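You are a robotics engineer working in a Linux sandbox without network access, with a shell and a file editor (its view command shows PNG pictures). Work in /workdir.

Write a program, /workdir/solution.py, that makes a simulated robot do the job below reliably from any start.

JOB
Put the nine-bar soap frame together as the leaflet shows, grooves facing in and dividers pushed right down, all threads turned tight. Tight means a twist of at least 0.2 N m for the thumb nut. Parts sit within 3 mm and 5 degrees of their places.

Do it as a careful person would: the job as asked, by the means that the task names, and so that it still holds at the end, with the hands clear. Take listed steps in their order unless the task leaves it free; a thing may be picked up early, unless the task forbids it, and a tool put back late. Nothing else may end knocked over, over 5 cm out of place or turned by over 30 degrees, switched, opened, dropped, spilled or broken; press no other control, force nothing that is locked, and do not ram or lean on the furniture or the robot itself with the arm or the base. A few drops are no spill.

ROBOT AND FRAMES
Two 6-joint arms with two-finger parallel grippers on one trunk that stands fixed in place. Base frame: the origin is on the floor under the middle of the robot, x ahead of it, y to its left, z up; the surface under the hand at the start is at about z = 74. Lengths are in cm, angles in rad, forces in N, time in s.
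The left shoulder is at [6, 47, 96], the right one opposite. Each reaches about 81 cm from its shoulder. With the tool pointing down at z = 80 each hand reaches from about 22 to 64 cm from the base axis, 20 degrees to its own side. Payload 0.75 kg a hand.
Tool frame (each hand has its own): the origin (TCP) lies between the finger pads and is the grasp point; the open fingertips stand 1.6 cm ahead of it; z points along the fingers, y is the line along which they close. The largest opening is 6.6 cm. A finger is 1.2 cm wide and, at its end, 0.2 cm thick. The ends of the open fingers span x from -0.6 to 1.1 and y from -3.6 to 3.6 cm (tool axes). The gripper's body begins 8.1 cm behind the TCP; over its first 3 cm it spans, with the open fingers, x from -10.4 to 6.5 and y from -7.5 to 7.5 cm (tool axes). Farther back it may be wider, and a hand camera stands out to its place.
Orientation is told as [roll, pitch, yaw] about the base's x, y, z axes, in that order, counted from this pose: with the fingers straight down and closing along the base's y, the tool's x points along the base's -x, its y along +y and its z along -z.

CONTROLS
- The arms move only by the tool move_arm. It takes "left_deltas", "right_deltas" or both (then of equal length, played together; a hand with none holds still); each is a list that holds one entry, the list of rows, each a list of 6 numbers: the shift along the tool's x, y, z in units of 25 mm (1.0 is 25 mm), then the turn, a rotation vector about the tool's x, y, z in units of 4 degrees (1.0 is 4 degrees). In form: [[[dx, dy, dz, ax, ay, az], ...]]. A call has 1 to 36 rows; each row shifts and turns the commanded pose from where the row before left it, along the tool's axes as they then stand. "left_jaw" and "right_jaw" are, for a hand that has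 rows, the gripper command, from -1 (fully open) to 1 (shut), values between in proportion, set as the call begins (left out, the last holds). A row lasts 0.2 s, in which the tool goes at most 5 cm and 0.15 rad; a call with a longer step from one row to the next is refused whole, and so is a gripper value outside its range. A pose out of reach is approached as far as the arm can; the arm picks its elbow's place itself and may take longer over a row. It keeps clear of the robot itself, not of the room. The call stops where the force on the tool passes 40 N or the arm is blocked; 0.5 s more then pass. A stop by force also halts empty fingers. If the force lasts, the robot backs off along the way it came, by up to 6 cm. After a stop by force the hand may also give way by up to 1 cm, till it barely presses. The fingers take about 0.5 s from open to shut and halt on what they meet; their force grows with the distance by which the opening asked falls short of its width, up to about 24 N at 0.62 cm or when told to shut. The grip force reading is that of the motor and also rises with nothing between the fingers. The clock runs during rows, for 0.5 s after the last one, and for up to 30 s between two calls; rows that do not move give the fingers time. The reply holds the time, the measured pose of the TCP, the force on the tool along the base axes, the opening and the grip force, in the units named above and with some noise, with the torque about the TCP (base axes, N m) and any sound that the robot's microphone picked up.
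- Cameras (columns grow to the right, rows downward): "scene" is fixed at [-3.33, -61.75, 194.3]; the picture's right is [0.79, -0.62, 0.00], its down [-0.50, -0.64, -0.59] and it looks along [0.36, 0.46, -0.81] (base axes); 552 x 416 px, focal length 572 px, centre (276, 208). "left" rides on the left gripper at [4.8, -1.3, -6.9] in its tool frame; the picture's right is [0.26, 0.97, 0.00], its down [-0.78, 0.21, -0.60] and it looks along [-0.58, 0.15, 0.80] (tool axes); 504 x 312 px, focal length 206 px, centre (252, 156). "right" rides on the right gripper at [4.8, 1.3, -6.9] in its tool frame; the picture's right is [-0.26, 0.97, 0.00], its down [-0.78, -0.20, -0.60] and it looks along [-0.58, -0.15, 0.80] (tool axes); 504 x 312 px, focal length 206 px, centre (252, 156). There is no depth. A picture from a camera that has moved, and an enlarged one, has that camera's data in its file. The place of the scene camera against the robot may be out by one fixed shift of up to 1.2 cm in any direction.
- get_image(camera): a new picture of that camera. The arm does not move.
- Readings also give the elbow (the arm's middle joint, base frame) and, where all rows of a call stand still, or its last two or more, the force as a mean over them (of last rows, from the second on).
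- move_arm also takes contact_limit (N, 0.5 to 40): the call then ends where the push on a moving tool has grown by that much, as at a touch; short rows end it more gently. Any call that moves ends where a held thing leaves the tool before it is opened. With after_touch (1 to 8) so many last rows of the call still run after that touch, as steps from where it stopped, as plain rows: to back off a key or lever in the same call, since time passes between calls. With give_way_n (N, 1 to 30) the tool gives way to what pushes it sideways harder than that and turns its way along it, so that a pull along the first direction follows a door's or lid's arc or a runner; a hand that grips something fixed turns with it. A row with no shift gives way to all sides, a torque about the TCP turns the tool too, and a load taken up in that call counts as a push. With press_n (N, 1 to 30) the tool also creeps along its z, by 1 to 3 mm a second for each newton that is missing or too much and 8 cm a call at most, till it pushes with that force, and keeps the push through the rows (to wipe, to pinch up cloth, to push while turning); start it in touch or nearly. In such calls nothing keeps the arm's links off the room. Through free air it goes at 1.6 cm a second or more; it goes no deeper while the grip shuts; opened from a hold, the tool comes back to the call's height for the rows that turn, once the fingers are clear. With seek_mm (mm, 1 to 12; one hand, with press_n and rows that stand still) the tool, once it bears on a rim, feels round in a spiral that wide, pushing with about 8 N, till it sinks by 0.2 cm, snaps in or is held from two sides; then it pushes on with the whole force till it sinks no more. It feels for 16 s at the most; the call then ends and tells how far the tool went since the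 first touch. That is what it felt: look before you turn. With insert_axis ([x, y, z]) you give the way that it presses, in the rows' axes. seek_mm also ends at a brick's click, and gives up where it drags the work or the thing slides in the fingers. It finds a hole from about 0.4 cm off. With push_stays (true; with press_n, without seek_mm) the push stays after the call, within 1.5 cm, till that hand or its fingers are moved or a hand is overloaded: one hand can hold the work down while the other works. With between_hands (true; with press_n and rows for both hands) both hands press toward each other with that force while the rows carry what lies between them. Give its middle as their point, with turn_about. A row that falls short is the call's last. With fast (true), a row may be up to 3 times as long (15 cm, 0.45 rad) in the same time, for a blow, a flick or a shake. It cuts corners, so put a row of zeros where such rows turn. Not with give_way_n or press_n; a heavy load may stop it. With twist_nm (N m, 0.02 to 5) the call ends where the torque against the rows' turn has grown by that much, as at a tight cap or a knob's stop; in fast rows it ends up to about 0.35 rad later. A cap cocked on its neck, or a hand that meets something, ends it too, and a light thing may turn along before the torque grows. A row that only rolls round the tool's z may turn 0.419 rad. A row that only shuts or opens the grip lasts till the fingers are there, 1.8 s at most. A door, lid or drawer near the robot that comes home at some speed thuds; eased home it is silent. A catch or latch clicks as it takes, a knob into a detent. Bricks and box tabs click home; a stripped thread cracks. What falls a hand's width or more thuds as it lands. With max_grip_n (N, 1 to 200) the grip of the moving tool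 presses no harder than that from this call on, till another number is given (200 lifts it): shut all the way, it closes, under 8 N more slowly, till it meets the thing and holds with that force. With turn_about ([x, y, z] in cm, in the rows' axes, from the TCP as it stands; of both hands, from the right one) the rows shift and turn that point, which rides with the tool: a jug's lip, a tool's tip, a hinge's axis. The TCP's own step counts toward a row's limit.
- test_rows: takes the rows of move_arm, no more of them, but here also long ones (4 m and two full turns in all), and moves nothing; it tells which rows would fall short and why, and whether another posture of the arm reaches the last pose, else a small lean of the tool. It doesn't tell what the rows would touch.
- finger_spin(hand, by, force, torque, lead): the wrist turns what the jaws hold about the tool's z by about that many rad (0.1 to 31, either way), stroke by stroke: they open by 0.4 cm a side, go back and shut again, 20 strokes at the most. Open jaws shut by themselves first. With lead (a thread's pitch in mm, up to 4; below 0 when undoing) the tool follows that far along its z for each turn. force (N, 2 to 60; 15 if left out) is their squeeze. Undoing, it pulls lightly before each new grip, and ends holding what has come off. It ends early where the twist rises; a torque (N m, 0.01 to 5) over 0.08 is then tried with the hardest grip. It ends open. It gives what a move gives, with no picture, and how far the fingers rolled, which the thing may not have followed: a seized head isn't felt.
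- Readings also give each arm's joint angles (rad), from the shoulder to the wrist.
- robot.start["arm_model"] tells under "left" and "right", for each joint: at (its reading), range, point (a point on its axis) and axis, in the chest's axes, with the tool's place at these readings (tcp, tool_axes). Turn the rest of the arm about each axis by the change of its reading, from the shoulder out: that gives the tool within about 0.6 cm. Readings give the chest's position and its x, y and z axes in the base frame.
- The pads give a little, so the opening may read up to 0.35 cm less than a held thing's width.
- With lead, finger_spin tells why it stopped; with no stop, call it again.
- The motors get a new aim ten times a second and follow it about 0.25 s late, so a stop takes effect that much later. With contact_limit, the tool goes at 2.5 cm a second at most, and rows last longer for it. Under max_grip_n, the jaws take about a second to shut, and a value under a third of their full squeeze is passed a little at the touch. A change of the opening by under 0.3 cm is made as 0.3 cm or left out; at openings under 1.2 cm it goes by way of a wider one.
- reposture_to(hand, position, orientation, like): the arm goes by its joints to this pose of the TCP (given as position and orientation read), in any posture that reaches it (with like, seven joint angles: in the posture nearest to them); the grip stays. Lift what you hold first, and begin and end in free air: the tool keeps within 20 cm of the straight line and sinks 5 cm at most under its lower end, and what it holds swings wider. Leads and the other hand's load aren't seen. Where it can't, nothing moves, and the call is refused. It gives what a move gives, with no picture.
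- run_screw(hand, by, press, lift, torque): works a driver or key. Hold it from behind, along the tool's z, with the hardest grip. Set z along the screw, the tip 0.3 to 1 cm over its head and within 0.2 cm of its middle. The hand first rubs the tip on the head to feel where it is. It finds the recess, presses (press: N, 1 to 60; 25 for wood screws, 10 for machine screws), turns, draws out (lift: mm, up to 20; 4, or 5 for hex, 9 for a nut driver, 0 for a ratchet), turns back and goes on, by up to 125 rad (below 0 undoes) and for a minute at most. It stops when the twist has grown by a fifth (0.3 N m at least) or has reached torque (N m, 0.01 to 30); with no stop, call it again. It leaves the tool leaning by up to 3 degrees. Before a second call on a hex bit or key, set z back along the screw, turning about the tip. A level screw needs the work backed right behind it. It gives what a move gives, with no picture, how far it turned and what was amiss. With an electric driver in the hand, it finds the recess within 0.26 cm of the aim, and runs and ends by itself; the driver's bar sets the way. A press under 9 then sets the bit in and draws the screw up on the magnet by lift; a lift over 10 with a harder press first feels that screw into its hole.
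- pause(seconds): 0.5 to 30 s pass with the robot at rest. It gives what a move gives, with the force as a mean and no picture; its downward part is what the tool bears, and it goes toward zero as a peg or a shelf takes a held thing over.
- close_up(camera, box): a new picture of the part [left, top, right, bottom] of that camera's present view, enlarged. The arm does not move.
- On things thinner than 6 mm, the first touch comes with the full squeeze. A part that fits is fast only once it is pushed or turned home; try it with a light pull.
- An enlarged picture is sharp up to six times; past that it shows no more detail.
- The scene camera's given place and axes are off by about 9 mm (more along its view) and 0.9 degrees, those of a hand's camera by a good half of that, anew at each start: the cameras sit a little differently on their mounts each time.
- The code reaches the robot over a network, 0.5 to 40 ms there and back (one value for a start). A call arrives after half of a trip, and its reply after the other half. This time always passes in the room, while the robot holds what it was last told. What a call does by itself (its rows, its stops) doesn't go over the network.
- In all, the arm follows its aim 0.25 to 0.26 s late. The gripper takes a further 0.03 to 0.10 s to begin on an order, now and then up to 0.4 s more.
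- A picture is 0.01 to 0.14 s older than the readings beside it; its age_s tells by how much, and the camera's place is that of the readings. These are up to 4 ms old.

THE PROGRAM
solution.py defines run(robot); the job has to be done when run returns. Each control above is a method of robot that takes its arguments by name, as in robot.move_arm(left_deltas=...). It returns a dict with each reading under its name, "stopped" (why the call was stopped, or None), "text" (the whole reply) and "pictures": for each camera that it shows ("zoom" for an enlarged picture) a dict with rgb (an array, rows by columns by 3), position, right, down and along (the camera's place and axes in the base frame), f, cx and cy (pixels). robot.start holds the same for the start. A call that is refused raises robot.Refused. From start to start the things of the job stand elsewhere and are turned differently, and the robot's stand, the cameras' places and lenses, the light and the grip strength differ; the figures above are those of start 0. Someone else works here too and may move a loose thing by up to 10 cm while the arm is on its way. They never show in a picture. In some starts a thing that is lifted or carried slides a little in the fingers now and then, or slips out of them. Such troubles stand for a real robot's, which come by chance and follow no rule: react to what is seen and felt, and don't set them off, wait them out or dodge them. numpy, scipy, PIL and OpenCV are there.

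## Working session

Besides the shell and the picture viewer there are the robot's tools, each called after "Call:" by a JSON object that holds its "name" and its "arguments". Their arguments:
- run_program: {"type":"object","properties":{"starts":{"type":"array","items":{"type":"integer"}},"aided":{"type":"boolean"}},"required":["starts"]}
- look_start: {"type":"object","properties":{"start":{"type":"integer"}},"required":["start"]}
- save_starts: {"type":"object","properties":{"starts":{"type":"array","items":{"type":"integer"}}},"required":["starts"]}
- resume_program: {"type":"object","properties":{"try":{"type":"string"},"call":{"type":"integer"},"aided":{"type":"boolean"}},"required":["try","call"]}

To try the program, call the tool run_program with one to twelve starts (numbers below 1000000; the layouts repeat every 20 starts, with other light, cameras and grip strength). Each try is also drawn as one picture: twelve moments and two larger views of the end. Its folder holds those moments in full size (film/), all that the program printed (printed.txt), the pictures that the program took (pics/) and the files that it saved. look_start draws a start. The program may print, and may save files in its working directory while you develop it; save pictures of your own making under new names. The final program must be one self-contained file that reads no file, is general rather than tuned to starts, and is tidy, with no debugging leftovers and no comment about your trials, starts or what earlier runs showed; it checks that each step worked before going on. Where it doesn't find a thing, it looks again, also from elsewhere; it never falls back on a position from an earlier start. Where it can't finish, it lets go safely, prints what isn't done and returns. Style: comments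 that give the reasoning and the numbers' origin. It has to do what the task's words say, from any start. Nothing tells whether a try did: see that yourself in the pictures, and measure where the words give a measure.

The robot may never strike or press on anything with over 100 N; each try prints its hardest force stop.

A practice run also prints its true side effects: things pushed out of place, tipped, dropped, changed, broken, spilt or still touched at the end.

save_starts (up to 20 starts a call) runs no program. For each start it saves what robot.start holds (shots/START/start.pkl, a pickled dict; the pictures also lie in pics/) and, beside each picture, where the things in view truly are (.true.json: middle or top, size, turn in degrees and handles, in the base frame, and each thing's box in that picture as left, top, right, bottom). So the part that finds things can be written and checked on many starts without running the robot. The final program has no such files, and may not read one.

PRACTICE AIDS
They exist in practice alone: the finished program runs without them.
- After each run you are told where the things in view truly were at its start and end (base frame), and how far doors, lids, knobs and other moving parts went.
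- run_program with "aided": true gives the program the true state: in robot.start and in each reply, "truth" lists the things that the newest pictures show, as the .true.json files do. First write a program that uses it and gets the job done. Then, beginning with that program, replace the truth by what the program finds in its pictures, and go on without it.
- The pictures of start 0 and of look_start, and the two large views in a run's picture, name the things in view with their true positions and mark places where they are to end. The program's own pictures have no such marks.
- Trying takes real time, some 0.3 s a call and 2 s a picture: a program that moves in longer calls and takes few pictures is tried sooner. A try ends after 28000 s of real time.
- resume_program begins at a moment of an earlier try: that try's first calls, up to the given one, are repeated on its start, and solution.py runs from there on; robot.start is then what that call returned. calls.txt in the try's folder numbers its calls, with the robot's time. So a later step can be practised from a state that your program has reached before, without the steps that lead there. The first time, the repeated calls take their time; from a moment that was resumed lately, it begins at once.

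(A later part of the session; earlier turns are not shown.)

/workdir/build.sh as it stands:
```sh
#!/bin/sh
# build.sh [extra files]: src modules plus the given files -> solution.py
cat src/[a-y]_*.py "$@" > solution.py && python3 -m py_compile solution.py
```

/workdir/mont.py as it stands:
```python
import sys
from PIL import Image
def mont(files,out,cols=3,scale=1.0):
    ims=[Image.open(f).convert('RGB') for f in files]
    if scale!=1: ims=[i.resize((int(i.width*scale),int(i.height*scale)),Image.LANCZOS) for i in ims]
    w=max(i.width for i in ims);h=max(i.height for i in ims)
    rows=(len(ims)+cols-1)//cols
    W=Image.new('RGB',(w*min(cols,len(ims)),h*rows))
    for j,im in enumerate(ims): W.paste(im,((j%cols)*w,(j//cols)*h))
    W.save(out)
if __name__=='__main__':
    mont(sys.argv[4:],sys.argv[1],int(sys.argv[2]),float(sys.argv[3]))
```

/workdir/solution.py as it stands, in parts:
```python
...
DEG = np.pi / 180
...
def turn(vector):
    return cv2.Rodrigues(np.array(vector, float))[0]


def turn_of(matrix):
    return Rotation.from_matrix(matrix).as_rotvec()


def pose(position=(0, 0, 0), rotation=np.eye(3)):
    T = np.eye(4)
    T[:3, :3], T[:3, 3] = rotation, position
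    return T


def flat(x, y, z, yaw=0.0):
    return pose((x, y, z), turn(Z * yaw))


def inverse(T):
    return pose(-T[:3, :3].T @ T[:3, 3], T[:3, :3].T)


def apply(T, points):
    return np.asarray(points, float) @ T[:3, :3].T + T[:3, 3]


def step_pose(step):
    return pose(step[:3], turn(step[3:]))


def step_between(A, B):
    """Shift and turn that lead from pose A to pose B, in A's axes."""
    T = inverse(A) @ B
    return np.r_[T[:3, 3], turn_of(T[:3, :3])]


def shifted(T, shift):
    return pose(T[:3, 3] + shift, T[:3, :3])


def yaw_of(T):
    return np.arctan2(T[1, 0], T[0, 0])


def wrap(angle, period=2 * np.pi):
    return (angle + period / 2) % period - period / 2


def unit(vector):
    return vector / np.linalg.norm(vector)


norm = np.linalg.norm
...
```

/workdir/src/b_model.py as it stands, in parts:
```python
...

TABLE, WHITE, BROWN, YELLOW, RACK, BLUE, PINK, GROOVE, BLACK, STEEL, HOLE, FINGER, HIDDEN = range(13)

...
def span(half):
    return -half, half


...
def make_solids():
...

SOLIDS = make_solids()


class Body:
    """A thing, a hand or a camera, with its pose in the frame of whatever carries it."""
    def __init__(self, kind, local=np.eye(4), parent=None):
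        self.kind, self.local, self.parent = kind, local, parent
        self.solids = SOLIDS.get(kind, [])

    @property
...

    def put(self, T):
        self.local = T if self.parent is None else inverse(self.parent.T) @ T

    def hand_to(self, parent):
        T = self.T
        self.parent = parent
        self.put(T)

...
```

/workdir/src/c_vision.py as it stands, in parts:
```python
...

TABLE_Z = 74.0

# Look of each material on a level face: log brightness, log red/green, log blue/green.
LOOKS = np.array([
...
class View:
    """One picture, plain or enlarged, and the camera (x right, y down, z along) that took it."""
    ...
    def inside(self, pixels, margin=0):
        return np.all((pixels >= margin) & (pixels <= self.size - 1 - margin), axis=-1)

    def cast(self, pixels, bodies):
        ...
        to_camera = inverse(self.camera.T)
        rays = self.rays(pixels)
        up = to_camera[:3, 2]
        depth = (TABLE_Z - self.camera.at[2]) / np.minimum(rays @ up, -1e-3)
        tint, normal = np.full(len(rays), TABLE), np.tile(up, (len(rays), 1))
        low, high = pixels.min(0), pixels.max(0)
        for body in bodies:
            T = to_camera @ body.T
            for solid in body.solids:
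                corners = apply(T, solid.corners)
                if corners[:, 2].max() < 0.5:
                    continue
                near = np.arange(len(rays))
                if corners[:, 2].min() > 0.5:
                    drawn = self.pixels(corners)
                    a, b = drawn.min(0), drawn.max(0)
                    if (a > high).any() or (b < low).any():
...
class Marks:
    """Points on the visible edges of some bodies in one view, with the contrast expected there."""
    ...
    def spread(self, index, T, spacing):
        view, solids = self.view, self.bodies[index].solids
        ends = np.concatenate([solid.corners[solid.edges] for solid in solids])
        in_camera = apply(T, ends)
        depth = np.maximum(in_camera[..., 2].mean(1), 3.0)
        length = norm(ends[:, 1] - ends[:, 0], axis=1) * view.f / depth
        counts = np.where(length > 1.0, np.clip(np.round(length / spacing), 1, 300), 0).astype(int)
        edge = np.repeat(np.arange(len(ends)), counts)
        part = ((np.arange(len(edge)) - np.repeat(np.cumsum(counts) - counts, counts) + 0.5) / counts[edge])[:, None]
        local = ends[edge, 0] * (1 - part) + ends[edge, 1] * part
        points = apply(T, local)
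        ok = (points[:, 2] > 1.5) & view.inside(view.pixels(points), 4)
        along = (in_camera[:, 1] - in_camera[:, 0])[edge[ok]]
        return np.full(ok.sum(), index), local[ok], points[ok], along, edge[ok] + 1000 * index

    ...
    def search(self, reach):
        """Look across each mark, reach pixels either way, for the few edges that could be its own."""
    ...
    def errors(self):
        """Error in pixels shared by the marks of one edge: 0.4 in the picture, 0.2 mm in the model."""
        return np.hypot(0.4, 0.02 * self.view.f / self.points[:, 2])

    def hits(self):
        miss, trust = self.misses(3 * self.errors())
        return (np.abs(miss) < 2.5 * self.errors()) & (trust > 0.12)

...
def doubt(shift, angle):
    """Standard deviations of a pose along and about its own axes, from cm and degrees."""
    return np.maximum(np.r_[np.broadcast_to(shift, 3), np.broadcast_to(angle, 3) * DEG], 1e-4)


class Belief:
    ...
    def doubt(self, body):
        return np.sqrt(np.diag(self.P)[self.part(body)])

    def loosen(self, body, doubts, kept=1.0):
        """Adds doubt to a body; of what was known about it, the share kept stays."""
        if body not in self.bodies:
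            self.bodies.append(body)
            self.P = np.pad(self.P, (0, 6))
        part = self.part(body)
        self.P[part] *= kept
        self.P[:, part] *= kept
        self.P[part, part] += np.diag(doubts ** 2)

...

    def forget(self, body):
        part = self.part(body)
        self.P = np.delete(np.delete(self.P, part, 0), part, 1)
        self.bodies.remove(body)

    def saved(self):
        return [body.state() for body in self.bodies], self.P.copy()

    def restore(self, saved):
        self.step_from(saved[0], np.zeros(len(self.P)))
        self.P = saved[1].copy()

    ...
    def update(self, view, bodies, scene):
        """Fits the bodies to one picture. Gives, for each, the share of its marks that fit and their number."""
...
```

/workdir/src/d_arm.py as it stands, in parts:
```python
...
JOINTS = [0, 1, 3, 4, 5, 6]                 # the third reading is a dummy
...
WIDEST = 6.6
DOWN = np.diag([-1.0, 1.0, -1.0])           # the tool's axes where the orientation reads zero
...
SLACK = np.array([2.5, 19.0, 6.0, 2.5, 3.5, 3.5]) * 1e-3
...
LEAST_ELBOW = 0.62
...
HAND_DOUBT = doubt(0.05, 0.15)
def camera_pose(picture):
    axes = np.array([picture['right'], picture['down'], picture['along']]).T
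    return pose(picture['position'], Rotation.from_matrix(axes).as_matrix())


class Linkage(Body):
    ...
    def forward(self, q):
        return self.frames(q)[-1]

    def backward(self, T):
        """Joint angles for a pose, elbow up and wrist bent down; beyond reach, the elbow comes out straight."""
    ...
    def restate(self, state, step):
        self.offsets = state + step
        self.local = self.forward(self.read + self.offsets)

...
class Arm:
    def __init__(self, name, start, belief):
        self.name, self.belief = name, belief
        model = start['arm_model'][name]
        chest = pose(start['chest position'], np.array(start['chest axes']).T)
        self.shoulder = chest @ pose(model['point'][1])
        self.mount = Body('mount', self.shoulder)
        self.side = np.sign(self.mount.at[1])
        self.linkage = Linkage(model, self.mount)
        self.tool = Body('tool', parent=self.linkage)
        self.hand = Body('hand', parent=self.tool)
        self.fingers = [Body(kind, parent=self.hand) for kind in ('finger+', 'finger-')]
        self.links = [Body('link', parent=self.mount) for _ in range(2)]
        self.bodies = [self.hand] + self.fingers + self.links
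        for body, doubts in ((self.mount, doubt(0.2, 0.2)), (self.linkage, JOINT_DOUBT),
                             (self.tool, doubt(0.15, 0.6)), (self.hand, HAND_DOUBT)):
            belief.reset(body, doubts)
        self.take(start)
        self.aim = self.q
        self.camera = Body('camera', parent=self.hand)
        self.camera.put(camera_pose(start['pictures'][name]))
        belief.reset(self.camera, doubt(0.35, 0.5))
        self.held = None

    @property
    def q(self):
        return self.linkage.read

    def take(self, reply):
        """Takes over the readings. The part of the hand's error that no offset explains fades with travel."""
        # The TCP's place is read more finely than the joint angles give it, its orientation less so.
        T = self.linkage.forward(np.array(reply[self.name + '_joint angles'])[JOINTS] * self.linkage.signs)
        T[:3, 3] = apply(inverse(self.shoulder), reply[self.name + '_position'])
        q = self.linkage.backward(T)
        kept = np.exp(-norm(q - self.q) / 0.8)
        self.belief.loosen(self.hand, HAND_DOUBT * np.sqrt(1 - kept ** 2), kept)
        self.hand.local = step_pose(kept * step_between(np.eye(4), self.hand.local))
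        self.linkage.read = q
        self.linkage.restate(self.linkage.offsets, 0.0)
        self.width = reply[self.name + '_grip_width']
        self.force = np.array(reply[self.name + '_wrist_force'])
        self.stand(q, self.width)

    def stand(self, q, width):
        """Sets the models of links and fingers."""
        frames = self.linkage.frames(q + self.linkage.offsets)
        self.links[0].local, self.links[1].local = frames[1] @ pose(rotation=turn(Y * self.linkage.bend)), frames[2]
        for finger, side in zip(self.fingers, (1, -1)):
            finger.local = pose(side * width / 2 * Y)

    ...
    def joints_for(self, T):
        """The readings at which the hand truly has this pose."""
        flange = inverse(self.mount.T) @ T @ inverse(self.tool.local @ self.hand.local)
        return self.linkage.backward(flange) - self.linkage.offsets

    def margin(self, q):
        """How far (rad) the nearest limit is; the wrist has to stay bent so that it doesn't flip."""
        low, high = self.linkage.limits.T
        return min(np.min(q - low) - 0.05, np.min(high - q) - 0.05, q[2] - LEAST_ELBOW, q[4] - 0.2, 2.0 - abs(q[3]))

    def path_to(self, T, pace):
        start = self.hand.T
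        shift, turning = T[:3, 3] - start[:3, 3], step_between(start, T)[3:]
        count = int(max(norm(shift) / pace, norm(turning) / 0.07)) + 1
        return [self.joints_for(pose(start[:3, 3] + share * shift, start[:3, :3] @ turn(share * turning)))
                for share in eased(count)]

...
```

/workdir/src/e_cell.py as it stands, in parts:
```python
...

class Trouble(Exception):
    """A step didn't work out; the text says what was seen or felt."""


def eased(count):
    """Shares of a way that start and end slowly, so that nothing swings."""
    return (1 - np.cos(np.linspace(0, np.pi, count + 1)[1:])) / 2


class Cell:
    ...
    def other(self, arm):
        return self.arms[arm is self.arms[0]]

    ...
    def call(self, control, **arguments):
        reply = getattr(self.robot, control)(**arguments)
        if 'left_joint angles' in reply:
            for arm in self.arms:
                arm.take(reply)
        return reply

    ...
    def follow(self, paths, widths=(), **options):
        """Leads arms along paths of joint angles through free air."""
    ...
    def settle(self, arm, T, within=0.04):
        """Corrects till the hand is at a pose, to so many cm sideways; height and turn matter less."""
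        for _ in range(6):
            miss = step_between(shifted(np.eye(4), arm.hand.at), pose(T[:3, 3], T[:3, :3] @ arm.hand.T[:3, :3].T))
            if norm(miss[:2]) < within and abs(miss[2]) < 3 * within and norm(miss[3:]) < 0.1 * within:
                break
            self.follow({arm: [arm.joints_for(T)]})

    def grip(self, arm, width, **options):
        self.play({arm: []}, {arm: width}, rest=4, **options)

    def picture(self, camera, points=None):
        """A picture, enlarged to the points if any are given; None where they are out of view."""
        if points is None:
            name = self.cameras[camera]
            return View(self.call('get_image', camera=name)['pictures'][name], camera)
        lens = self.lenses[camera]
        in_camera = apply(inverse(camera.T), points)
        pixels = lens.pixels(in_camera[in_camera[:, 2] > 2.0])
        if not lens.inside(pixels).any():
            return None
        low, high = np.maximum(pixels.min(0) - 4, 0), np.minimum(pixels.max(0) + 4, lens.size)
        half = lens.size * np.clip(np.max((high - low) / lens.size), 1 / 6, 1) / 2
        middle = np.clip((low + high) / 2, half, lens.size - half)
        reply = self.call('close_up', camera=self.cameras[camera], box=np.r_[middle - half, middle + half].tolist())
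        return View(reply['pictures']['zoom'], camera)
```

```bash
cd /workdir
python3 - <<'E'
s=open('/workdir/src/d_arm.py').read()
a=s.index("    def take(self, reply)");b=s.index("    def stand(self")
s=s[:a]+'''    def read_pose(self, reply):
        """The TCP as read, from the shoulder. Orientation and joint angles are each noisy, so both are used."""
        axes = Rotation.from_euler('xyz', reply[self.name + '_orientation']).as_matrix() @ DOWN
        T = inverse(self.shoulder) @ pose(reply[self.name + '_position'], axes)
        by_joints = self.linkage.forward(np.array(reply[self.name + '_joint angles'])[JOINTS] * self.linkage.signs)
        return T @ pose(rotation=turn(0.4 * step_between(T, by_joints)[3:]))

    def take(self, reply):
        self.width = reply[self.name + '_grip_width']
        self.move_to(self.read_pose(reply))

    def take_picture(self, picture):
        """A picture's camera pose is free of noise, which makes it the better reading."""
        self.move_to(inverse(self.shoulder) @ camera_pose(picture) @ inverse(self.camera_as_read))

    def move_to(self, T):
        """The part of the hand's error that no offset explains fades as the arm travels."""
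        q = self.linkage.backward(T)
        kept = np.exp(-norm(q - self.q) / 0.8)
        self.belief.loosen(self.hand, HAND_DOUBT * np.sqrt(1 - kept ** 2), kept)
        self.hand.local = step_pose(kept * step_between(np.eye(4), self.hand.local))
        self.stand(q, self.width)

'''+s[b:]
s=s.replace('''        """Sets the models of links and fingers."""
''','''        """Sets the models of hand, links and fingers to these readings."""
        self.linkage.read = q
        self.linkage.restate(self.linkage.offsets, 0.0)
''')
s=s.replace('''        self.camera = Body('camera', parent=self.hand)
        self.camera.put(camera_pose(start['pictures'][name]))
''','''        self.camera_as_read = inverse(self.hand.T) @ camera_pose(start['pictures'][name])
        self.camera = Body('camera', self.camera_as_read, self.hand)
''')
a=s.index("    def path_to")
s=s[:a]+'''    def within_reach(self, T):
        """The pose, drawn level toward the shoulder if the arm would be too straight there."""
        links = self.linkage
        longest = abs(links.upper + links.fore * np.exp(1j * (LEAST_ELBOW + 0.03 + links.offsets[2] - links.bend)))
        wrist = T[:3, 3] - links.tip * T[:3, 2] - self.mount.at
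        beyond = norm(wrist[:2]) - np.sqrt(max(longest ** 2 - wrist[2] ** 2, 1.0))
        return shifted(T, -max(beyond, 0) * unit(wrist * (1, 1, 0)))

    def gap_at(self, q, obstacles, width=None, table=True):
        """The least distance from the arm, and from what it holds, to obstacles if it stood at q."""
        here = self.q
        self.stand(q, self.width if width is None else width)
        movers = self.bodies + ([self.held] if self.held else [])
        least = gap(movers, [body for body in obstacles if body not in movers], table)
        self.stand(here, self.width)
        return least

'''+s[a:]
open('/workdir/src/d_arm.py','w').write(s)

s=open('/workdir/src/c_vision.py').read()
s=s.replace("TABLE_Z = 74.0\n\n","")
a=s.index("    def loosen(self");b=s.index("    def forget")
s=s[:a]+'''    def loosen(self, body, doubts, kept=1.0, frame=None):
        """Adds doubt, told in the body's axes or in another frame's; of the old doubt the share kept stays."""
        if body not in self.bodies:
            self.bodies.append(body)
            self.P = np.pad(self.P, (0, 6))
        root = np.diag(doubts)
        if frame is not None:
            T = inverse(body.T) @ frame
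            R = T[:3, :3]
            root = np.block([[R, np.cross(T[:3, 3], R.T).T], [0 * R, R]]) @ root
        part = self.part(body)
        self.P[part] *= kept
        self.P[:, part] *= kept
        self.P[part, part] += root @ root.T

    def reset(self, body, doubts, frame=None):
        self.loosen(body, doubts, 0.0, frame)

'''+s[b:]
open('/workdir/src/c_vision.py','w').write(s)

s=open('/workdir/src/b_model.py').read()
s=s.replace("TABLE, WHITE, BROWN,","TABLE_Z = 74.0\nTABLE, WHITE, BROWN,",1)
s=s.replace('''SOLIDS = make_solids()

''','''class Shape:
    """A model's solids, with their planes and points along their edges gathered for distance tests."""

    def __init__(self, solids):
        self.solids = solids
        self.normals = np.vstack([solid.normals for solid in solids])
        self.offsets = np.concatenate([solid.offsets for solid in solids])
        self.firsts = np.cumsum([0] + [len(solid.offsets) for solid in solids[:-1]])
        points = np.vstack([np.linspace(a, b, int(norm(b - a) / 0.7) + 2)
                            for solid in solids for a, b in solid.corners[solid.edges]])
        self.points = points[np.unique(np.round(points / 0.2), axis=0, return_index=True)[1]]
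        self.low, self.high = points.min(0), points.max(0)
        self.middle, self.size = (self.low + self.high) / 2, self.high - self.low
        self.corners = np.array(list(itertools.product(*zip(self.low, self.high))))

    def distance(self, points, enough):
        near = points[np.all((points > self.low - enough) & (points < self.high + enough), axis=1)]
        if not len(near):
            return enough
        return min(np.maximum.reduceat(near @ self.normals.T - self.offsets, self.firsts, axis=1).min(), enough)


SHAPES = {kind: Shape(solids) for kind, solids in make_solids().items()}

''').replace("        self.solids = SOLIDS.get(kind, [])\n","        self.shape = SHAPES.get(kind)\n")
s=s.replace('''    def put(self, T):''','''    @property
    def middle(self):
        return apply(self.T, self.shape.middle)

    @property
    def corners(self):
        return apply(self.T, self.shape.corners)

    def put(self, T):''')
s+='''

def gap(movers, obstacles, table=False, enough=5.0):
    """The least distance between two sets of bodies, below 0 where they overlap, and enough at the most."""
    least = enough
    placed = [(body.shape, body.T, body.middle) for body in obstacles]
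    for mover in movers:
        own, T, middle = mover.shape, mover.T, mover.middle
        if table:
            least = min(least, apply(T, own.points)[:, 2].min() - TABLE_Z)
        for shape, U, other_middle in placed:
            if norm(middle - other_middle) < (norm(own.size) + norm(shape.size)) / 2 + least:
                between = inverse(U) @ T
                least = min(least, shape.distance(apply(between, own.points), max(least, 0)),
                            own.distance(apply(inverse(between), shape.points), max(least, 0)))
    return least
'''
open('/workdir/src/b_model.py','w').write(s)
s=open('/workdir/src/c_vision.py').read()
s=s.replace("for solid in body.solids:","for solid in body.shape.solids:").replace("self.bodies[index].solids","self.bodies[index].shape.solids")
open('/workdir/src/c_vision.py','w').write(s)

s=open('/workdir/src/e_cell.py').read()
s=s.replace('''            for arm in self.arms:
                arm.take(reply)
''','''            for arm in self.arms:
                arm.take(reply)
''')
a=s.index("    def picture(self")
s=s[:a]+'''    def route(self, arm, T, height):
        """Joint angles along a way up to a height, across and down to a pose; None if the arm can't follow it.

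        The hand turns about the vertical, so that a held thing stays level, the way round that its wrist allows.
        """
        start = arm.hand.T
        change = Rotation.from_matrix(T[:3, :3] @ start[:3, :3].T).as_quat()
        short = wrap(2 * np.arctan2(change[2], change[3]))
        tilt = turn_of(turn(-Z * short) @ T[:3, :3] @ start[:3, :3].T)
        a, d = start[:3, 3], T[:3, 3]
        b, c = (np.r_[p[:2], max(p[2], height)] for p in (a, d))
        for yaw in (short, short - np.copysign(2 * np.pi, short)):
            legs = np.array([norm(b - a) / 2.0, max(norm(c - b) / 3.0, np.hypot(yaw, norm(tilt)) / 0.09), norm(d - c) / 2.0])
            knots = np.r_[0, np.cumsum(legs + 1e-6)]
            path = []
            for along in eased(int(knots[-1]) + 2) * knots[-1]:
                share = np.interp(along, knots, (0, 0, 1, 1))
                place = [np.interp(along, knots, column) for column in np.array([a, b, c, d]).T]
                axes = turn(Z * yaw * share) @ turn(tilt * share) @ start[:3, :3]
                path.append(arm.joints_for(arm.within_reach(pose(place, axes))))
            smooth = np.abs(np.diff([arm.q] + path, axis=0)).max() < 0.6
            if smooth and min(map(arm.margin, path)) > min(arm.margin(arm.q), 0) - 0.03:
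                return path
        return None

    def travel(self, arm, T, widths=()):
        """Takes the hand to a pose by the lowest way that keeps it and its load clear of everything."""
        ends = min(arm.gap_at(arm.q, self.scene), arm.gap_at(arm.joints_for(T), self.scene), 1.5)
        lowest = min(arm.hand.at[2], T[2, 3])
        for height in (lowest, *(h for h in TABLE_Z + np.array([12, 16, 20, 25, 31]) if h > lowest)):
            path = self.route(arm, T, height)
            if path and all(arm.gap_at(q, self.scene) > min(ends, 1.5) - 0.1 for q in path[1:-1:2]):
                return self.follow({arm: path}, widths)
        raise Trouble(f'the {arm.name} arm has no clear way to {np.round(T[:3, 3])}')

    def picture(self, camera, points=None):
        """A picture, enlarged to the points if any are given; None where they are out of view."""
        name = self.cameras[camera]
        if points is None:
            picture = self.call('get_image', camera=name)['pictures'][name]
        else:
            lens = self.lenses[camera]
            in_camera = apply(inverse(camera.T), points)
            pixels = lens.pixels(in_camera[in_camera[:, 2] > 2.0])
            if not lens.inside(pixels).any():
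                return None
            pixels = pixels[lens.inside(pixels, -20)]
            low, high = np.maximum(pixels.min(0) - 5, 0), np.minimum(pixels.max(0) + 5, lens.size)
            half = lens.size * np.clip(np.max((high - low) / lens.size), 1 / 6, 1) / 2
            middle = np.clip((low + high) / 2, half, lens.size - half)
            picture = self.call('close_up', camera=name, box=np.r_[middle - half, middle + half].tolist())['pictures']['zoom']
        for arm in self.arms:
            if arm.camera is camera:
                arm.take_picture(picture)
        return View(picture, camera)

    def fit(self, view, subjects=()):
        """Fits everything to a picture. Gives, for each subject in view, whether it is where it was expected.

        A body that doesn't fit is left out of the update, so that it can't drag the rest along.
        """
        bodies = self.things + [finger for arm in self.arms if arm.camera is view.camera and arm.width > 6.4
                                for finger in arm.fingers]
        before = self.belief.saved()
        support = self.belief.update(view, bodies, self.scene)
        strays = [body for body, (share, count) in support.items() if share < FITTING]
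        if any(body in subjects or support[body][1] > 30 for body in strays):
            self.belief.restore(before)
            self.belief.update(view, [body for body in bodies if body not in strays], self.scene)
        return {body: support[body][0] >= FITTING for body in subjects if support.get(body, (0, 0))[1] >= 12}

    def look(self, camera, subjects=(), points=None):
        view = self.picture(camera, points)
        return self.fit(view, subjects) if view else {}

    def vantage(self, arm, target, distance, sights, keep_off=()):
        """The handiest pose that has the target between the open fingertips, seen along one of the sights."""
        eye = arm.camera.local[:3, 3]
        line = unit(np.array([0.6, 0, 1.6]) - eye)
        poses = []
        for rank, sight in enumerate(sights):
            nearest = Rotation.align_vectors([sight], [line])[0].as_matrix()
            for roll in np.arange(0, 360, 20) * DEG:
                axes = turn(sight * roll) @ nearest
                T = pose(target - distance * sight - axes @ eye, axes)
                q = arm.joints_for(T)
                if arm.margin(q) > 0.05:
                    poses.append((0.15 * rank + 2 * (1 + axes[2, 2]) + 0.1 * np.abs(q - arm.q).max(), q, T))
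        for _, q, T in sorted(poses, key=lambda entry: entry[0])[:40]:
            if arm.gap_at(q, self.scene + list(keep_off), WIDEST) > 2.5:
                return T
        return None
'''
s=s.replace('''class Trouble(''','''FITTING = 0.55      # of the marks of a thing that is there, 0.75 to 0.95 lie on an edge; by chance, under 0.4


class Trouble(''')
s=s.replace('''def eased(count)''','''def sight(azimuth, dip):
    return np.array([np.cos(azimuth) * np.cos(dip), np.sin(azimuth) * np.cos(dip), -np.sin(dip)])


def eased(count)''')
open('/workdir/src/e_cell.py','w').write(s)
E
cat > src/g_grasp.py <<'E'


# ---------------------------------------------------------------------------------------------
# Grips, and the places where the parts belong
# ---------------------------------------------------------------------------------------------

TIP = 1.55          # the fingertips, where the V-shaped fingers bear, lie this far ahead of the TCP
TIP_X = 0.35        # and the middle of their edge this far toward the camera
PLATES = ('side', 'end', 'long divider', 'cross divider')
HALF_TURN = flat(0, 0, 0, np.pi)

# Seats in the base's frame. Each wall's grooves (its +y) face the middle.
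SEATS = {
    'side': [flat(0, -8.05, 1.6), flat(0, 8.05, 1.6, np.pi)],
    'end': [flat(10.45, 0, 1.6, np.pi / 2), flat(-10.45, 0, 1.6, -np.pi / 2)],
    'long divider': [flat(0, y, 1.88) for y in span(2.55)],
    'cross divider': [flat(x, 0, 1.88, np.pi / 2) for x in span(3.35)],
    'bar': [flat(0, y, 6.2) for y in span(8.05)],
    'nut': [flat(x, y, 7.4) for x in span(11.8) for y in span(8.05)]}


def alike(kind, T):
    """The poses in which a part looks and works the same as in this one, without turning it over."""
    count = {'side': 1, 'end': 1, 'nut': 12}.get(kind, 2)
    return [T @ flat(0, 0, 0, 2 * np.pi * k / count) for k in range(count)]


class Grip:
    """A way to hold a part: the hand's pose in the part's frame, the width held, and how awkward it is."""

    def __init__(self, tip, toward, closing, lean, width, cost):
        axes = np.array([np.cross(closing, toward), closing, toward]).T @ turn(Y * lean)
        # Leaning lowers one corner of the fingertips' edge, which is 1.2 cm wide.
        self.T = pose(tip - 0.6 * abs(np.sin(lean)) * toward - axes @ (TIP_X, 0, TIP), axes)
        self.tip, self.width, self.cost = np.array(tip, float), width, cost + (lean / (15 * DEG)) ** 2
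        self.opening = min(width + 1.3, WIDEST)


def make_grips(kind):
    length, thick, tall = SHAPES[kind].size
    leans = np.array([0, 8, -8, 16, -16, 23, -23, 30, -30]) * DEG
    grips = []
    if kind == 'nut':
        for angle, lean in itertools.product(np.arange(15, 360, 30) * DEG, np.r_[leans, 40 * DEG, 50 * DEG]):
            grips.append(Grip(0.3 * Z, -Z, turn(Z * angle) @ Y, lean, 2.6, 0))
        return grips
    offsets = [s for s in np.arange(-9, 10) if abs(s) < length / 2 - 1.8]
    for s, lean, flip in itertools.product(offsets, leans, (1, -1)):
        # Far from the middle, the part's weight turns it between the fingertips.
        cost = (s / 3.0) ** 2
        if kind == 'bar':
            grips.append(Grip((s, 0, 0.2), -Z, flip * Y, lean, thick, cost))
        else:
            grips.append(Grip((s, 0, tall - 1.9), -Z, flip * Y, lean, thick, cost))
    return sorted(grips, key=lambda grip: grip.cost)


GRIPS = {kind: make_grips(kind) for kind in SEATS}
E
cat > devhook.py <<'E'


# ---- development only ----
import pickle, time, os
LOG=[];T0=time.time();NPIC=[0]
np.set_printoptions(suppress=True,linewidth=200,precision=2)
def overlay(view,bodies,scene):
    im=cv2.resize(np.clip(view.rgb,0,255).astype(np.uint8),None,fx=2,fy=2,interpolation=cv2.INTER_CUBIC)
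    m=Marks(view,bodies,scene,spacing=5)
    if m.count:
        m.search(np.maximum(3,3*m.errors()))
        for p,a in zip(m.origin,m.hits()):
            cv2.circle(im,tuple(int(round(v*8)) for v in (p+.5)*2-.5),9,(0,255,0) if a else (255,0,255),-1,cv2.LINE_AA,3)
    return im
NCALL=[0]
_call=Cell.call
def call(self,control,**k):
    NCALL[0]+=1;r=_call(self,control,**k);self.last=r;return r
Cell.call=call
def say(*a): print(f'[{NCALL[0]}]',*a,flush=True)
_fit=Cell.fit
def fit(self,view,subjects=()):
    r=_fit(self,view,subjects);NPIC[0]+=1
    im=overlay(view,self.things,self.scene)
    cv2.putText(im,f'{NCALL[0]} {self.cameras[view.camera]} '+' '.join(f'{b.kind}:{int(v)}' for b,v in r.items()),(5,22),0,.8,(255,255,0),2)
    cv2.imwrite(f'o{NCALL[0]:04d}.jpg',im[...,::-1],[1,85])
    return r
Cell.fit=fit
KIND={'frame base':'base','frame side':'side','frame end':'end','long divider':'long divider','cross divider':'cross divider','clamp bar':'bar','thumb nut':'nut'}
def truth_list(r):
    t=r.get('truth') or []
    return t['things'] if isinstance(t,dict) else t
def seed_from_truth(c):
    seen={(t['name'],tuple(t['centre'])):t for t in truth_list(c.robot.start)}
    for t in seen.values():
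        if t['name'] in KIND and t['tilt'] in(0,180):
            p=t['centre'];k=KIND[t['name']]
            b=Body(k,flat(p[0],p[1],p[2]-t['size'][2]/2,t['yaw']*DEG+(np.pi if k in('side','end') else 0)))
            c.things.append(b);c.belief.reset(b,doubt((.3,.3,.02),(1.5 if k in PLATES else .05,.05,1)))
    for rk,k in(('long rack','long divider'),('short rack','cross divider')):
        ds=[b for b in c.things if b.kind==k];m=np.mean([b.at for b in ds],0)
        b=Body(rk,flat(m[0],m[1],74,yaw_of(ds[0].T))@pose((0,.2,0)));c.things.append(b);c.belief.reset(b,doubt((.4,.4,.01),(.05,.05,1)))
def show(T):
    s=step_between(np.eye(4),T);return f'{s[:3]} {s[3:]/DEG}'
E
cat > exp.py <<'E'

def calibrate(c):
    for arm in c.arms: c.look(arm.camera)
    c.look(c.scene_camera)
    base=[b for b in c.things if b.kind=='base'][0]
    for arm in c.arms:
        rack=[b for b in c.things if b.kind==('long rack' if arm.side>0 else 'short rack')][0]
        for target,dist,az,dip in((base.at,30,-.9,55),(rack.at,24,-2.2,65),(rack.at,24,0.6,60),(base.at,44,-1.2,38)):
            T=c.vantage(arm,target+2*Z,dist,[sight(arm.side*(az+d),dip*DEG) for d in(0,.3,-.3,.6)])
            if T is None: say('no vantage');continue
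            c.travel(arm,T);c.look(arm.camera)
        say(arm.name,arm.linkage.offsets/DEG,show(inverse(arm.camera_as_read)@arm.camera.local))
    c.look(c.scene_camera)
    return base
def choose(c,arm,part,goals=()):
    others=[b for b in c.scene if b is not part]
    for g in GRIPS[part.kind]:
        T=part.T@g.T
        if min(arm.margin(arm.joints_for(shifted(T,h*Z))) for h in(0,4))<0.06:continue
        for goal in goals or [None]:
            if goal is not None and min(arm.margin(arm.joints_for(shifted(goal@g.T,h*Z))) for h in(0,6))<0.06:continue
            if arm.gap_at(arm.joints_for(T),others,g.opening,False)>0.15: return g,goal
    return None,None
def pick(c,arm,part,g):
    c.travel(arm,arm.within_reach(shifted(part.T@g.T,6*Z)),{arm:WIDEST})
    c.belief.loosen(part,doubt((.1,.1,.02),(.5,.1,.5)));say('pre',c.look(arm.camera,[part]))
    c.line(arm,shifted(part.T@g.T,3*Z));say('pre2',c.look(arm.camera,[part]))
    c.follow({arm:[arm.joints_for(shifted(part.T@g.T,3*Z))]},{arm:g.opening})
    c.line(arm,part.T@g.T,1.0);c.settle(arm,part.T@g.T,.07)
    say('at grip',show(inverse(part.T@g.T)@arm.hand.T))
    c.grip(arm,0);say('width',arm.width,c.last[arm.name+'_grasp_force'])
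    part.hand_to(arm.hand);arm.held=part
    c.belief.reset(part,doubt((.1,.1,.1),(2,1.5,1.5)),arm.hand.T@pose((TIP_X,0,TIP)))
    c.line(arm,shifted(arm.hand.T,4*Z),1.0)
def measure(c,arm,part,extra=None):
    pts=apply(part.T,part.shape.points);l0=part.local
    near=pts[apply(inverse(arm.hand.T),pts)[:,0]>0]
    r=[c.look(arm.camera,[part],near)];l1=part.local
    allp=pts if extra is None else np.vstack([pts,extra])
    r+=[c.look(c.other(arm).camera,[part],allp),c.look(c.scene_camera,[part],allp)]
    say('inhand',[list(x.values()) for x in r],'own',show(inverse(l0)@l1),'others',show(inverse(l1)@part.local))
def run(robot):
    c=Cell(robot);seed_from_truth(c);base=calibrate(c);L,R=c.arms
    # an end, carried by the right arm into the near seat, as a first test of grip and fit
    part=min((b for b in c.things if b.kind=='end'),key=lambda b:b.at[0])
    seat=min(SEATS['end'],key=lambda S:(base.T@S)[1,3]);arm=R
    g,goal=choose(c,arm,part,[base.T@seat]);say(g and show(g.T))
    pick(c,arm,part,g);measure(c,arm,part)
    at=lambda h:base.T@pose(h*Z)@seat@inverse(part.local)
    c.travel(arm,arm.within_reach(at(7.8)))
    for h in(7.8,5.3,3.6,1.5,0.1):
        c.line(arm,at(h),.6)
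        if h>4.6:c.settle(arm,at(h))
        c.belief.loosen(part,doubt(.05,(.7,.7,.3)),frame=arm.hand.T@pose((TIP_X,0,TIP)))
        measure(c,arm,part,apply(base.T@seat,part.shape.points));say(h,'from seat',show(inverse(base.T@seat)@part.T),c.last['right_wrist_force'])
    c.grip(arm,g.opening);part.hand_to(base);arm.held=None;c.belief.reset(part,doubt(.1,1))
    c.line(arm,shifted(arm.hand.T,6*Z));c.grip(arm,WIDEST)
    measure(c,arm,part);say('seated',show(inverse(seat)@part.local),time.time()-T0)
E
./build.sh devhook.py exp.py
```

```text
(no output)
```

Call:
{"name": "run_program", "arguments": {"starts": [2], "aided": true}}

```text
start 2: the program crashed; ended at 83 s after 48 calls; force stops 0; side effects: slab end is still touched; picture: runs/014_start2/film.png
truly, at the start (base frame, cm): frame base middle [49.9, -1.2, 78.4], turned -84.0 degrees; frame side middle [54.6, 29.7, 77.1], turned -88.0 degrees; frame side middle [59.0, 29.9, 77.1], turned -88.0 degrees; frame end middle [53.8, -27.5, 77.1], turned -90.0 degrees; frame end middle [58.2, -27.5, 77.1], turned -90.0 degrees; long divider middle [47.0, 29.4, 76.9], turned -88.0 degrees; long divider middle [50.6, 29.5, 76.9], turned -88.0 degrees; cross divider middle [46.2, -27.5, 76.9], turned -90.0 degrees; cross divider middle [49.8, -27.5, 76.9], turned -90.0 degrees; clamp bar middle [42.8, 29.2, 76.2], turned -88.0 degrees; clamp bar middle [38.8, 29.1, 76.2], turned -88.0 degrees; thumb nut middle [43.1, -44.2, 74.8], turned -24.0 degrees; thumb nut middle [39.7, -25.1, 75.6], turned 90.0 degrees; thumb nut middle [39.7, -29.9, 75.6], turned 90.0 degrees; thumb nut middle [32.1, -14.2, 74.8], turned 106.0 degrees; short parts rack middle [48.2, -27.5, 75.1], turned -90.0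 degrees
truly, at the end (base frame, cm): frame base middle [49.9, -1.2, 78.4], turned -84.0 degrees; frame side middle [54.6, 29.7, 77.1], turned -88.0 degrees; frame side middle [59.0, 29.9, 77.1], turned -88.0 degrees; frame end middle [51.0, -11.5, 85.3], turned -174.0 degrees; frame end middle [58.2, -27.5, 77.1], turned -90.0 degrees; long divider middle [47.0, 29.4, 76.9], turned -88.0 degrees; long divider middle [50.6, 29.5, 76.9], turned -88.0 degrees; cross divider middle [46.2, -27.5, 76.9], turned -90.0 degrees; cross divider middle [49.8, -27.5, 76.9], turned -90.0 degrees; clamp bar middle [42.8, 29.2, 76.2], turned -88.0 degrees; clamp bar middle [38.8, 29.1, 76.2], turned -88.0 degrees; thumb nut middle [43.1, -44.2, 74.8], turned -24.0 degrees; thumb nut middle [39.7, -25.1, 75.6], turned 90.0 degrees; thumb nut middle [39.7, -29.9, 75.6], turned 90.0 degrees; short parts rack middle [48.2, -27.5, 75.1], turned -90.0 degrees; long parts rack middle [49.0, 29.5, 75.1], turned -88.0 degrees
[11] left [-0.46  0.36 -0.33  1.91  2.16  2.37] [-0.14 -0.01  0.55] [ 0.13 -0.1   0.07]
[19] right [ 0.12  0.13 -0.27 -0.78  1.3   1.72] [ 0.33 -0.32 -1.17] [0.17 0.02 0.59]
[20] [0.35 0.   4.25] [  0. 180.   0.]
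[22] pre {<<run_path>.Body object at 0x7faa668f6e90>: np.True_}
[24] pre2 {<<run_path>.Body object at 0x7faa668f6e90>: np.True_}
[32] at grip [ 0.   -0.06  0.15] [ 0.18 -0.09 -0.08]
[33] width 1.01 26.2
[37] inhand [[np.True_], [np.True_], [np.True_]] own [ 0.12 -0.08 -0.  ] [-1.08 -0.5   0.2 ] others [-0.12 -0.01  0.09] [-0.39  0.94 -0.2 ]
[48] inhand [[np.False_], [np.True_], [np.True_]] own [-0.  0.  0.] [0.01 0.01 0.01] others [ 0.05 -0.01 -0.06] [-0.54 -0.45  0.02]
Traceback (most recent call last):
  File "solution.py", line 1236, in run
    measure(c,arm,part,apply(base.T@seat,part.shape.points));say(h,'from seat',show(inverse(base.T@seat)@part.T),c.last['right_wrist_force'])
                                                                                                                 ~~~~~~^^^^^^^^^^^^^^^^^^^^^
KeyError: 'right_wrist_force'
```

```bash
cd /workdir && cat > ov.py <<'E'
import sys,glob
from mont import mont
run=sorted(glob.glob('runs/*'+sys.argv[1]+'*'))[-1];fs=sorted(glob.glob(run+'/o*.jpg'))
sel=[]
for a in sys.argv[4:]:
    lo,_,hi=a.partition('-');sel+=[f for f in fs if int(lo)<=int(f[-8:-4])<=int(hi or lo)]
print(run,[f[-8:-4] for f in sel]);mont(sel,'view/a.png',int(sys.argv[2]),float(sys.argv[3]))
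E
python3 ov.py 014 3 0.6 22-48
```

```text
runs/014_start2 ['0022', '0024', '0035', '0036', '0037', '0046', '0047', '0048']
```

View /workdir/view/a.png

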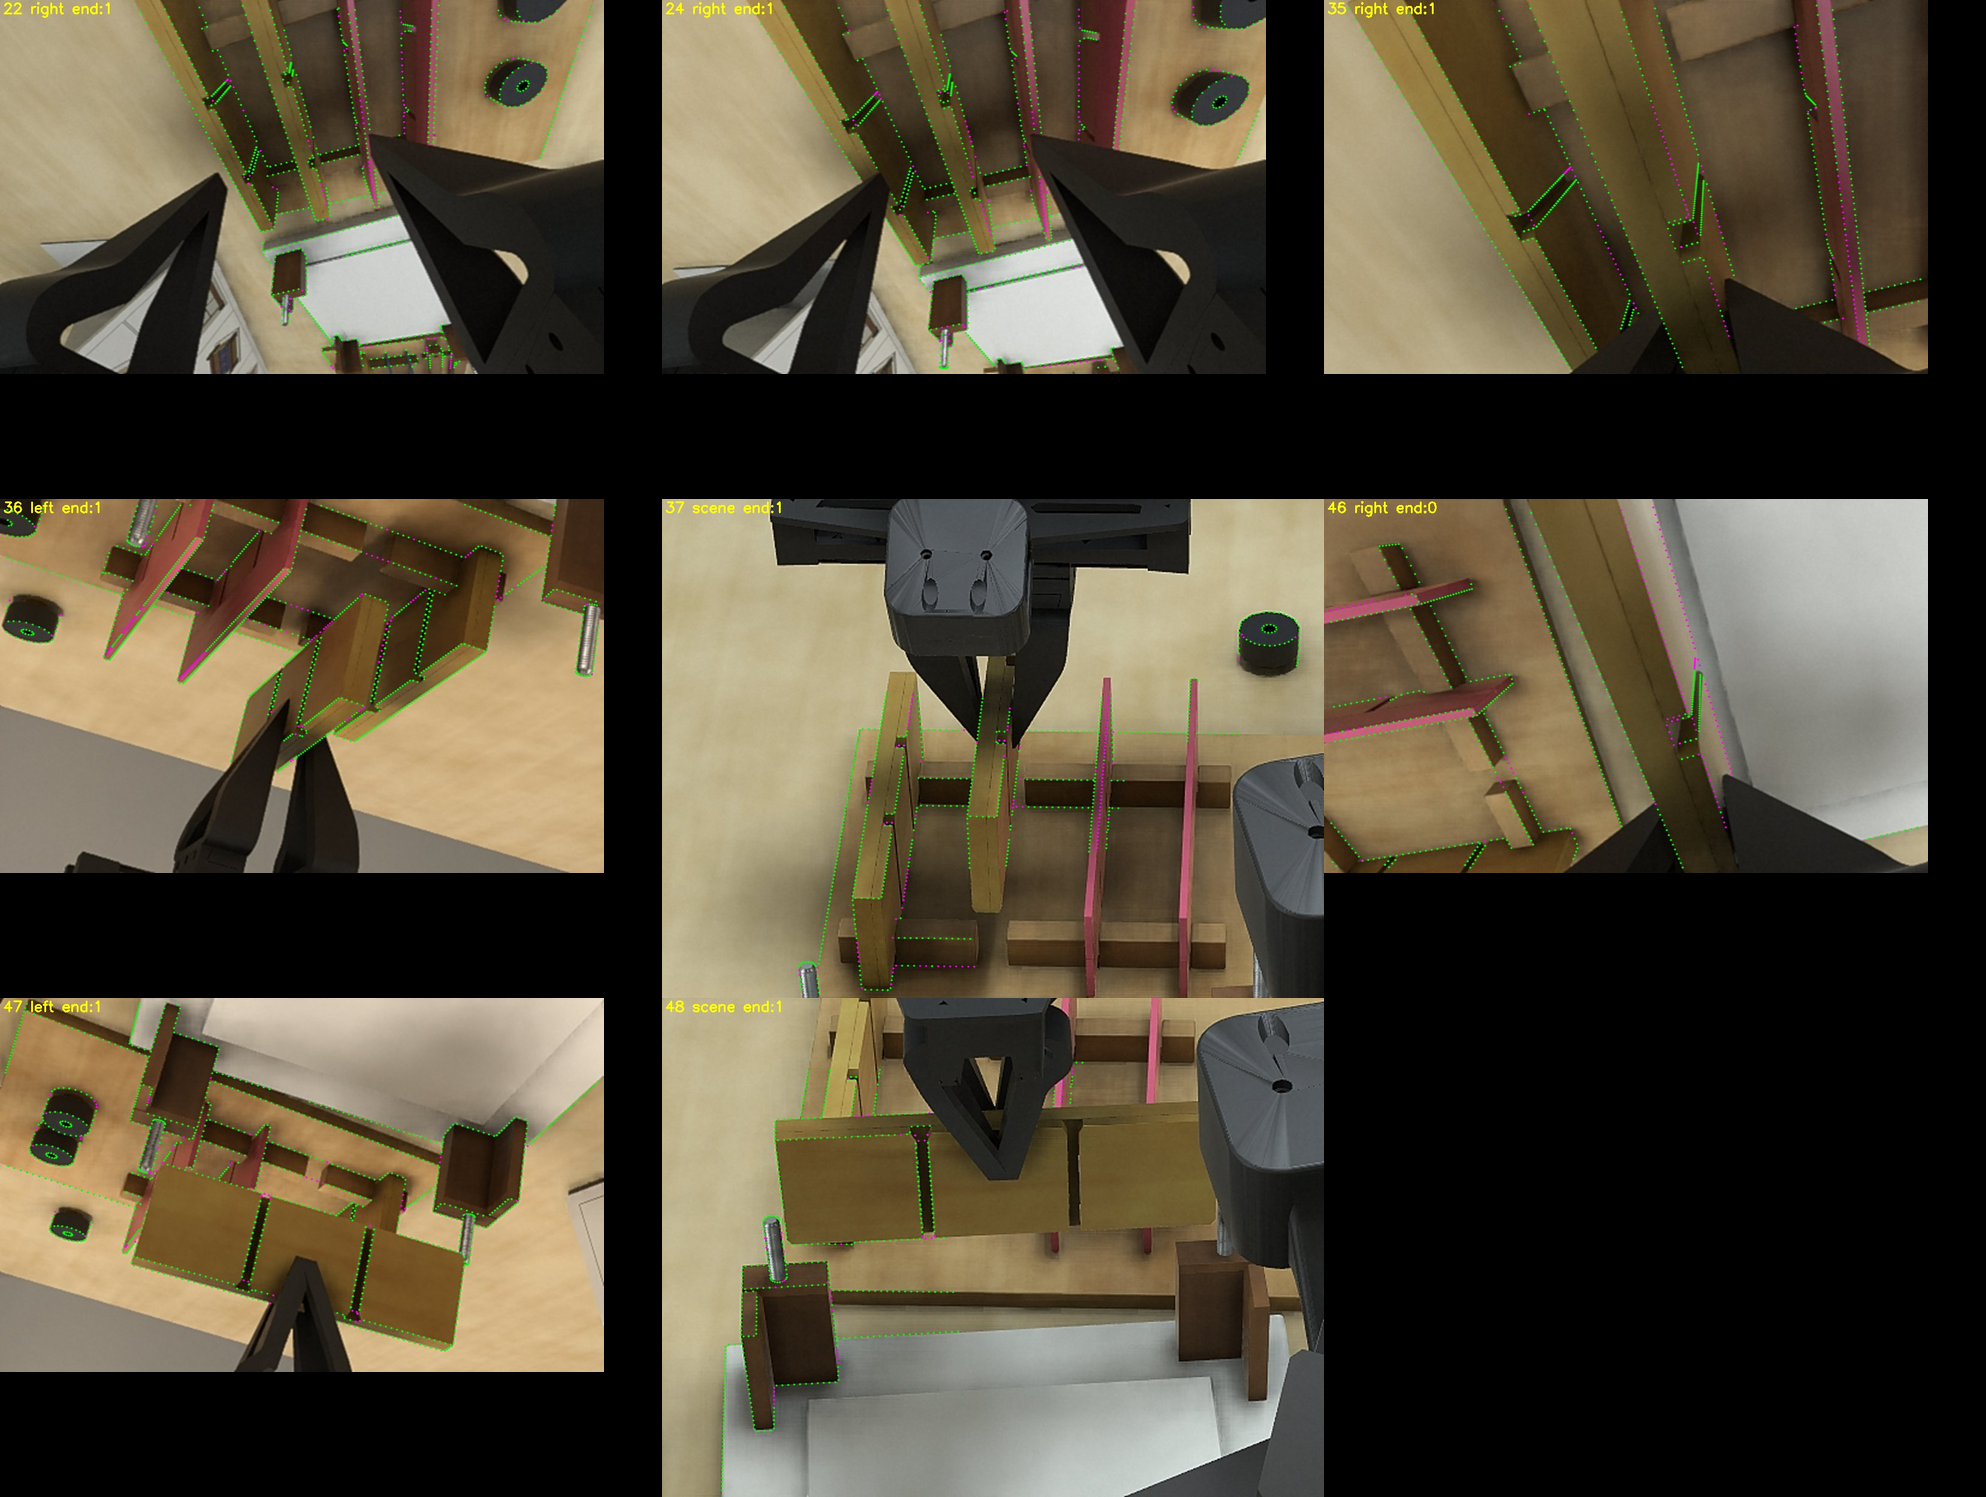

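```bash
cd /workdir && python3 - <<'E'
s=open('devhook.py').read()
s=s.replace("self.last=r;return r","self.last={**getattr(self,'last',{}),**{a:b for a,b in r.items() if a!='pictures'}}\n    if control=='close_up' and not LOG: LOG.append(1);print(list(r))\n    return r")
s+='''Body.__repr__=lambda b:b.kind
'''
open('devhook.py','w').write(s)
s=open('exp.py').read()
s=s.replace("doubt(.05,(.7,.7,.3))","doubt(.06,(2,1.5,.7))").replace("[list(x.values()) for x in r]","[[int(v) for v in x.values()] for x in r]")
s=s.replace("'own',show","'local',show(inverse(part.local)),'own',show")
open('exp.py','w').write(s)
E
./build.sh devhook.py exp.py
```

```text
(no output)
```

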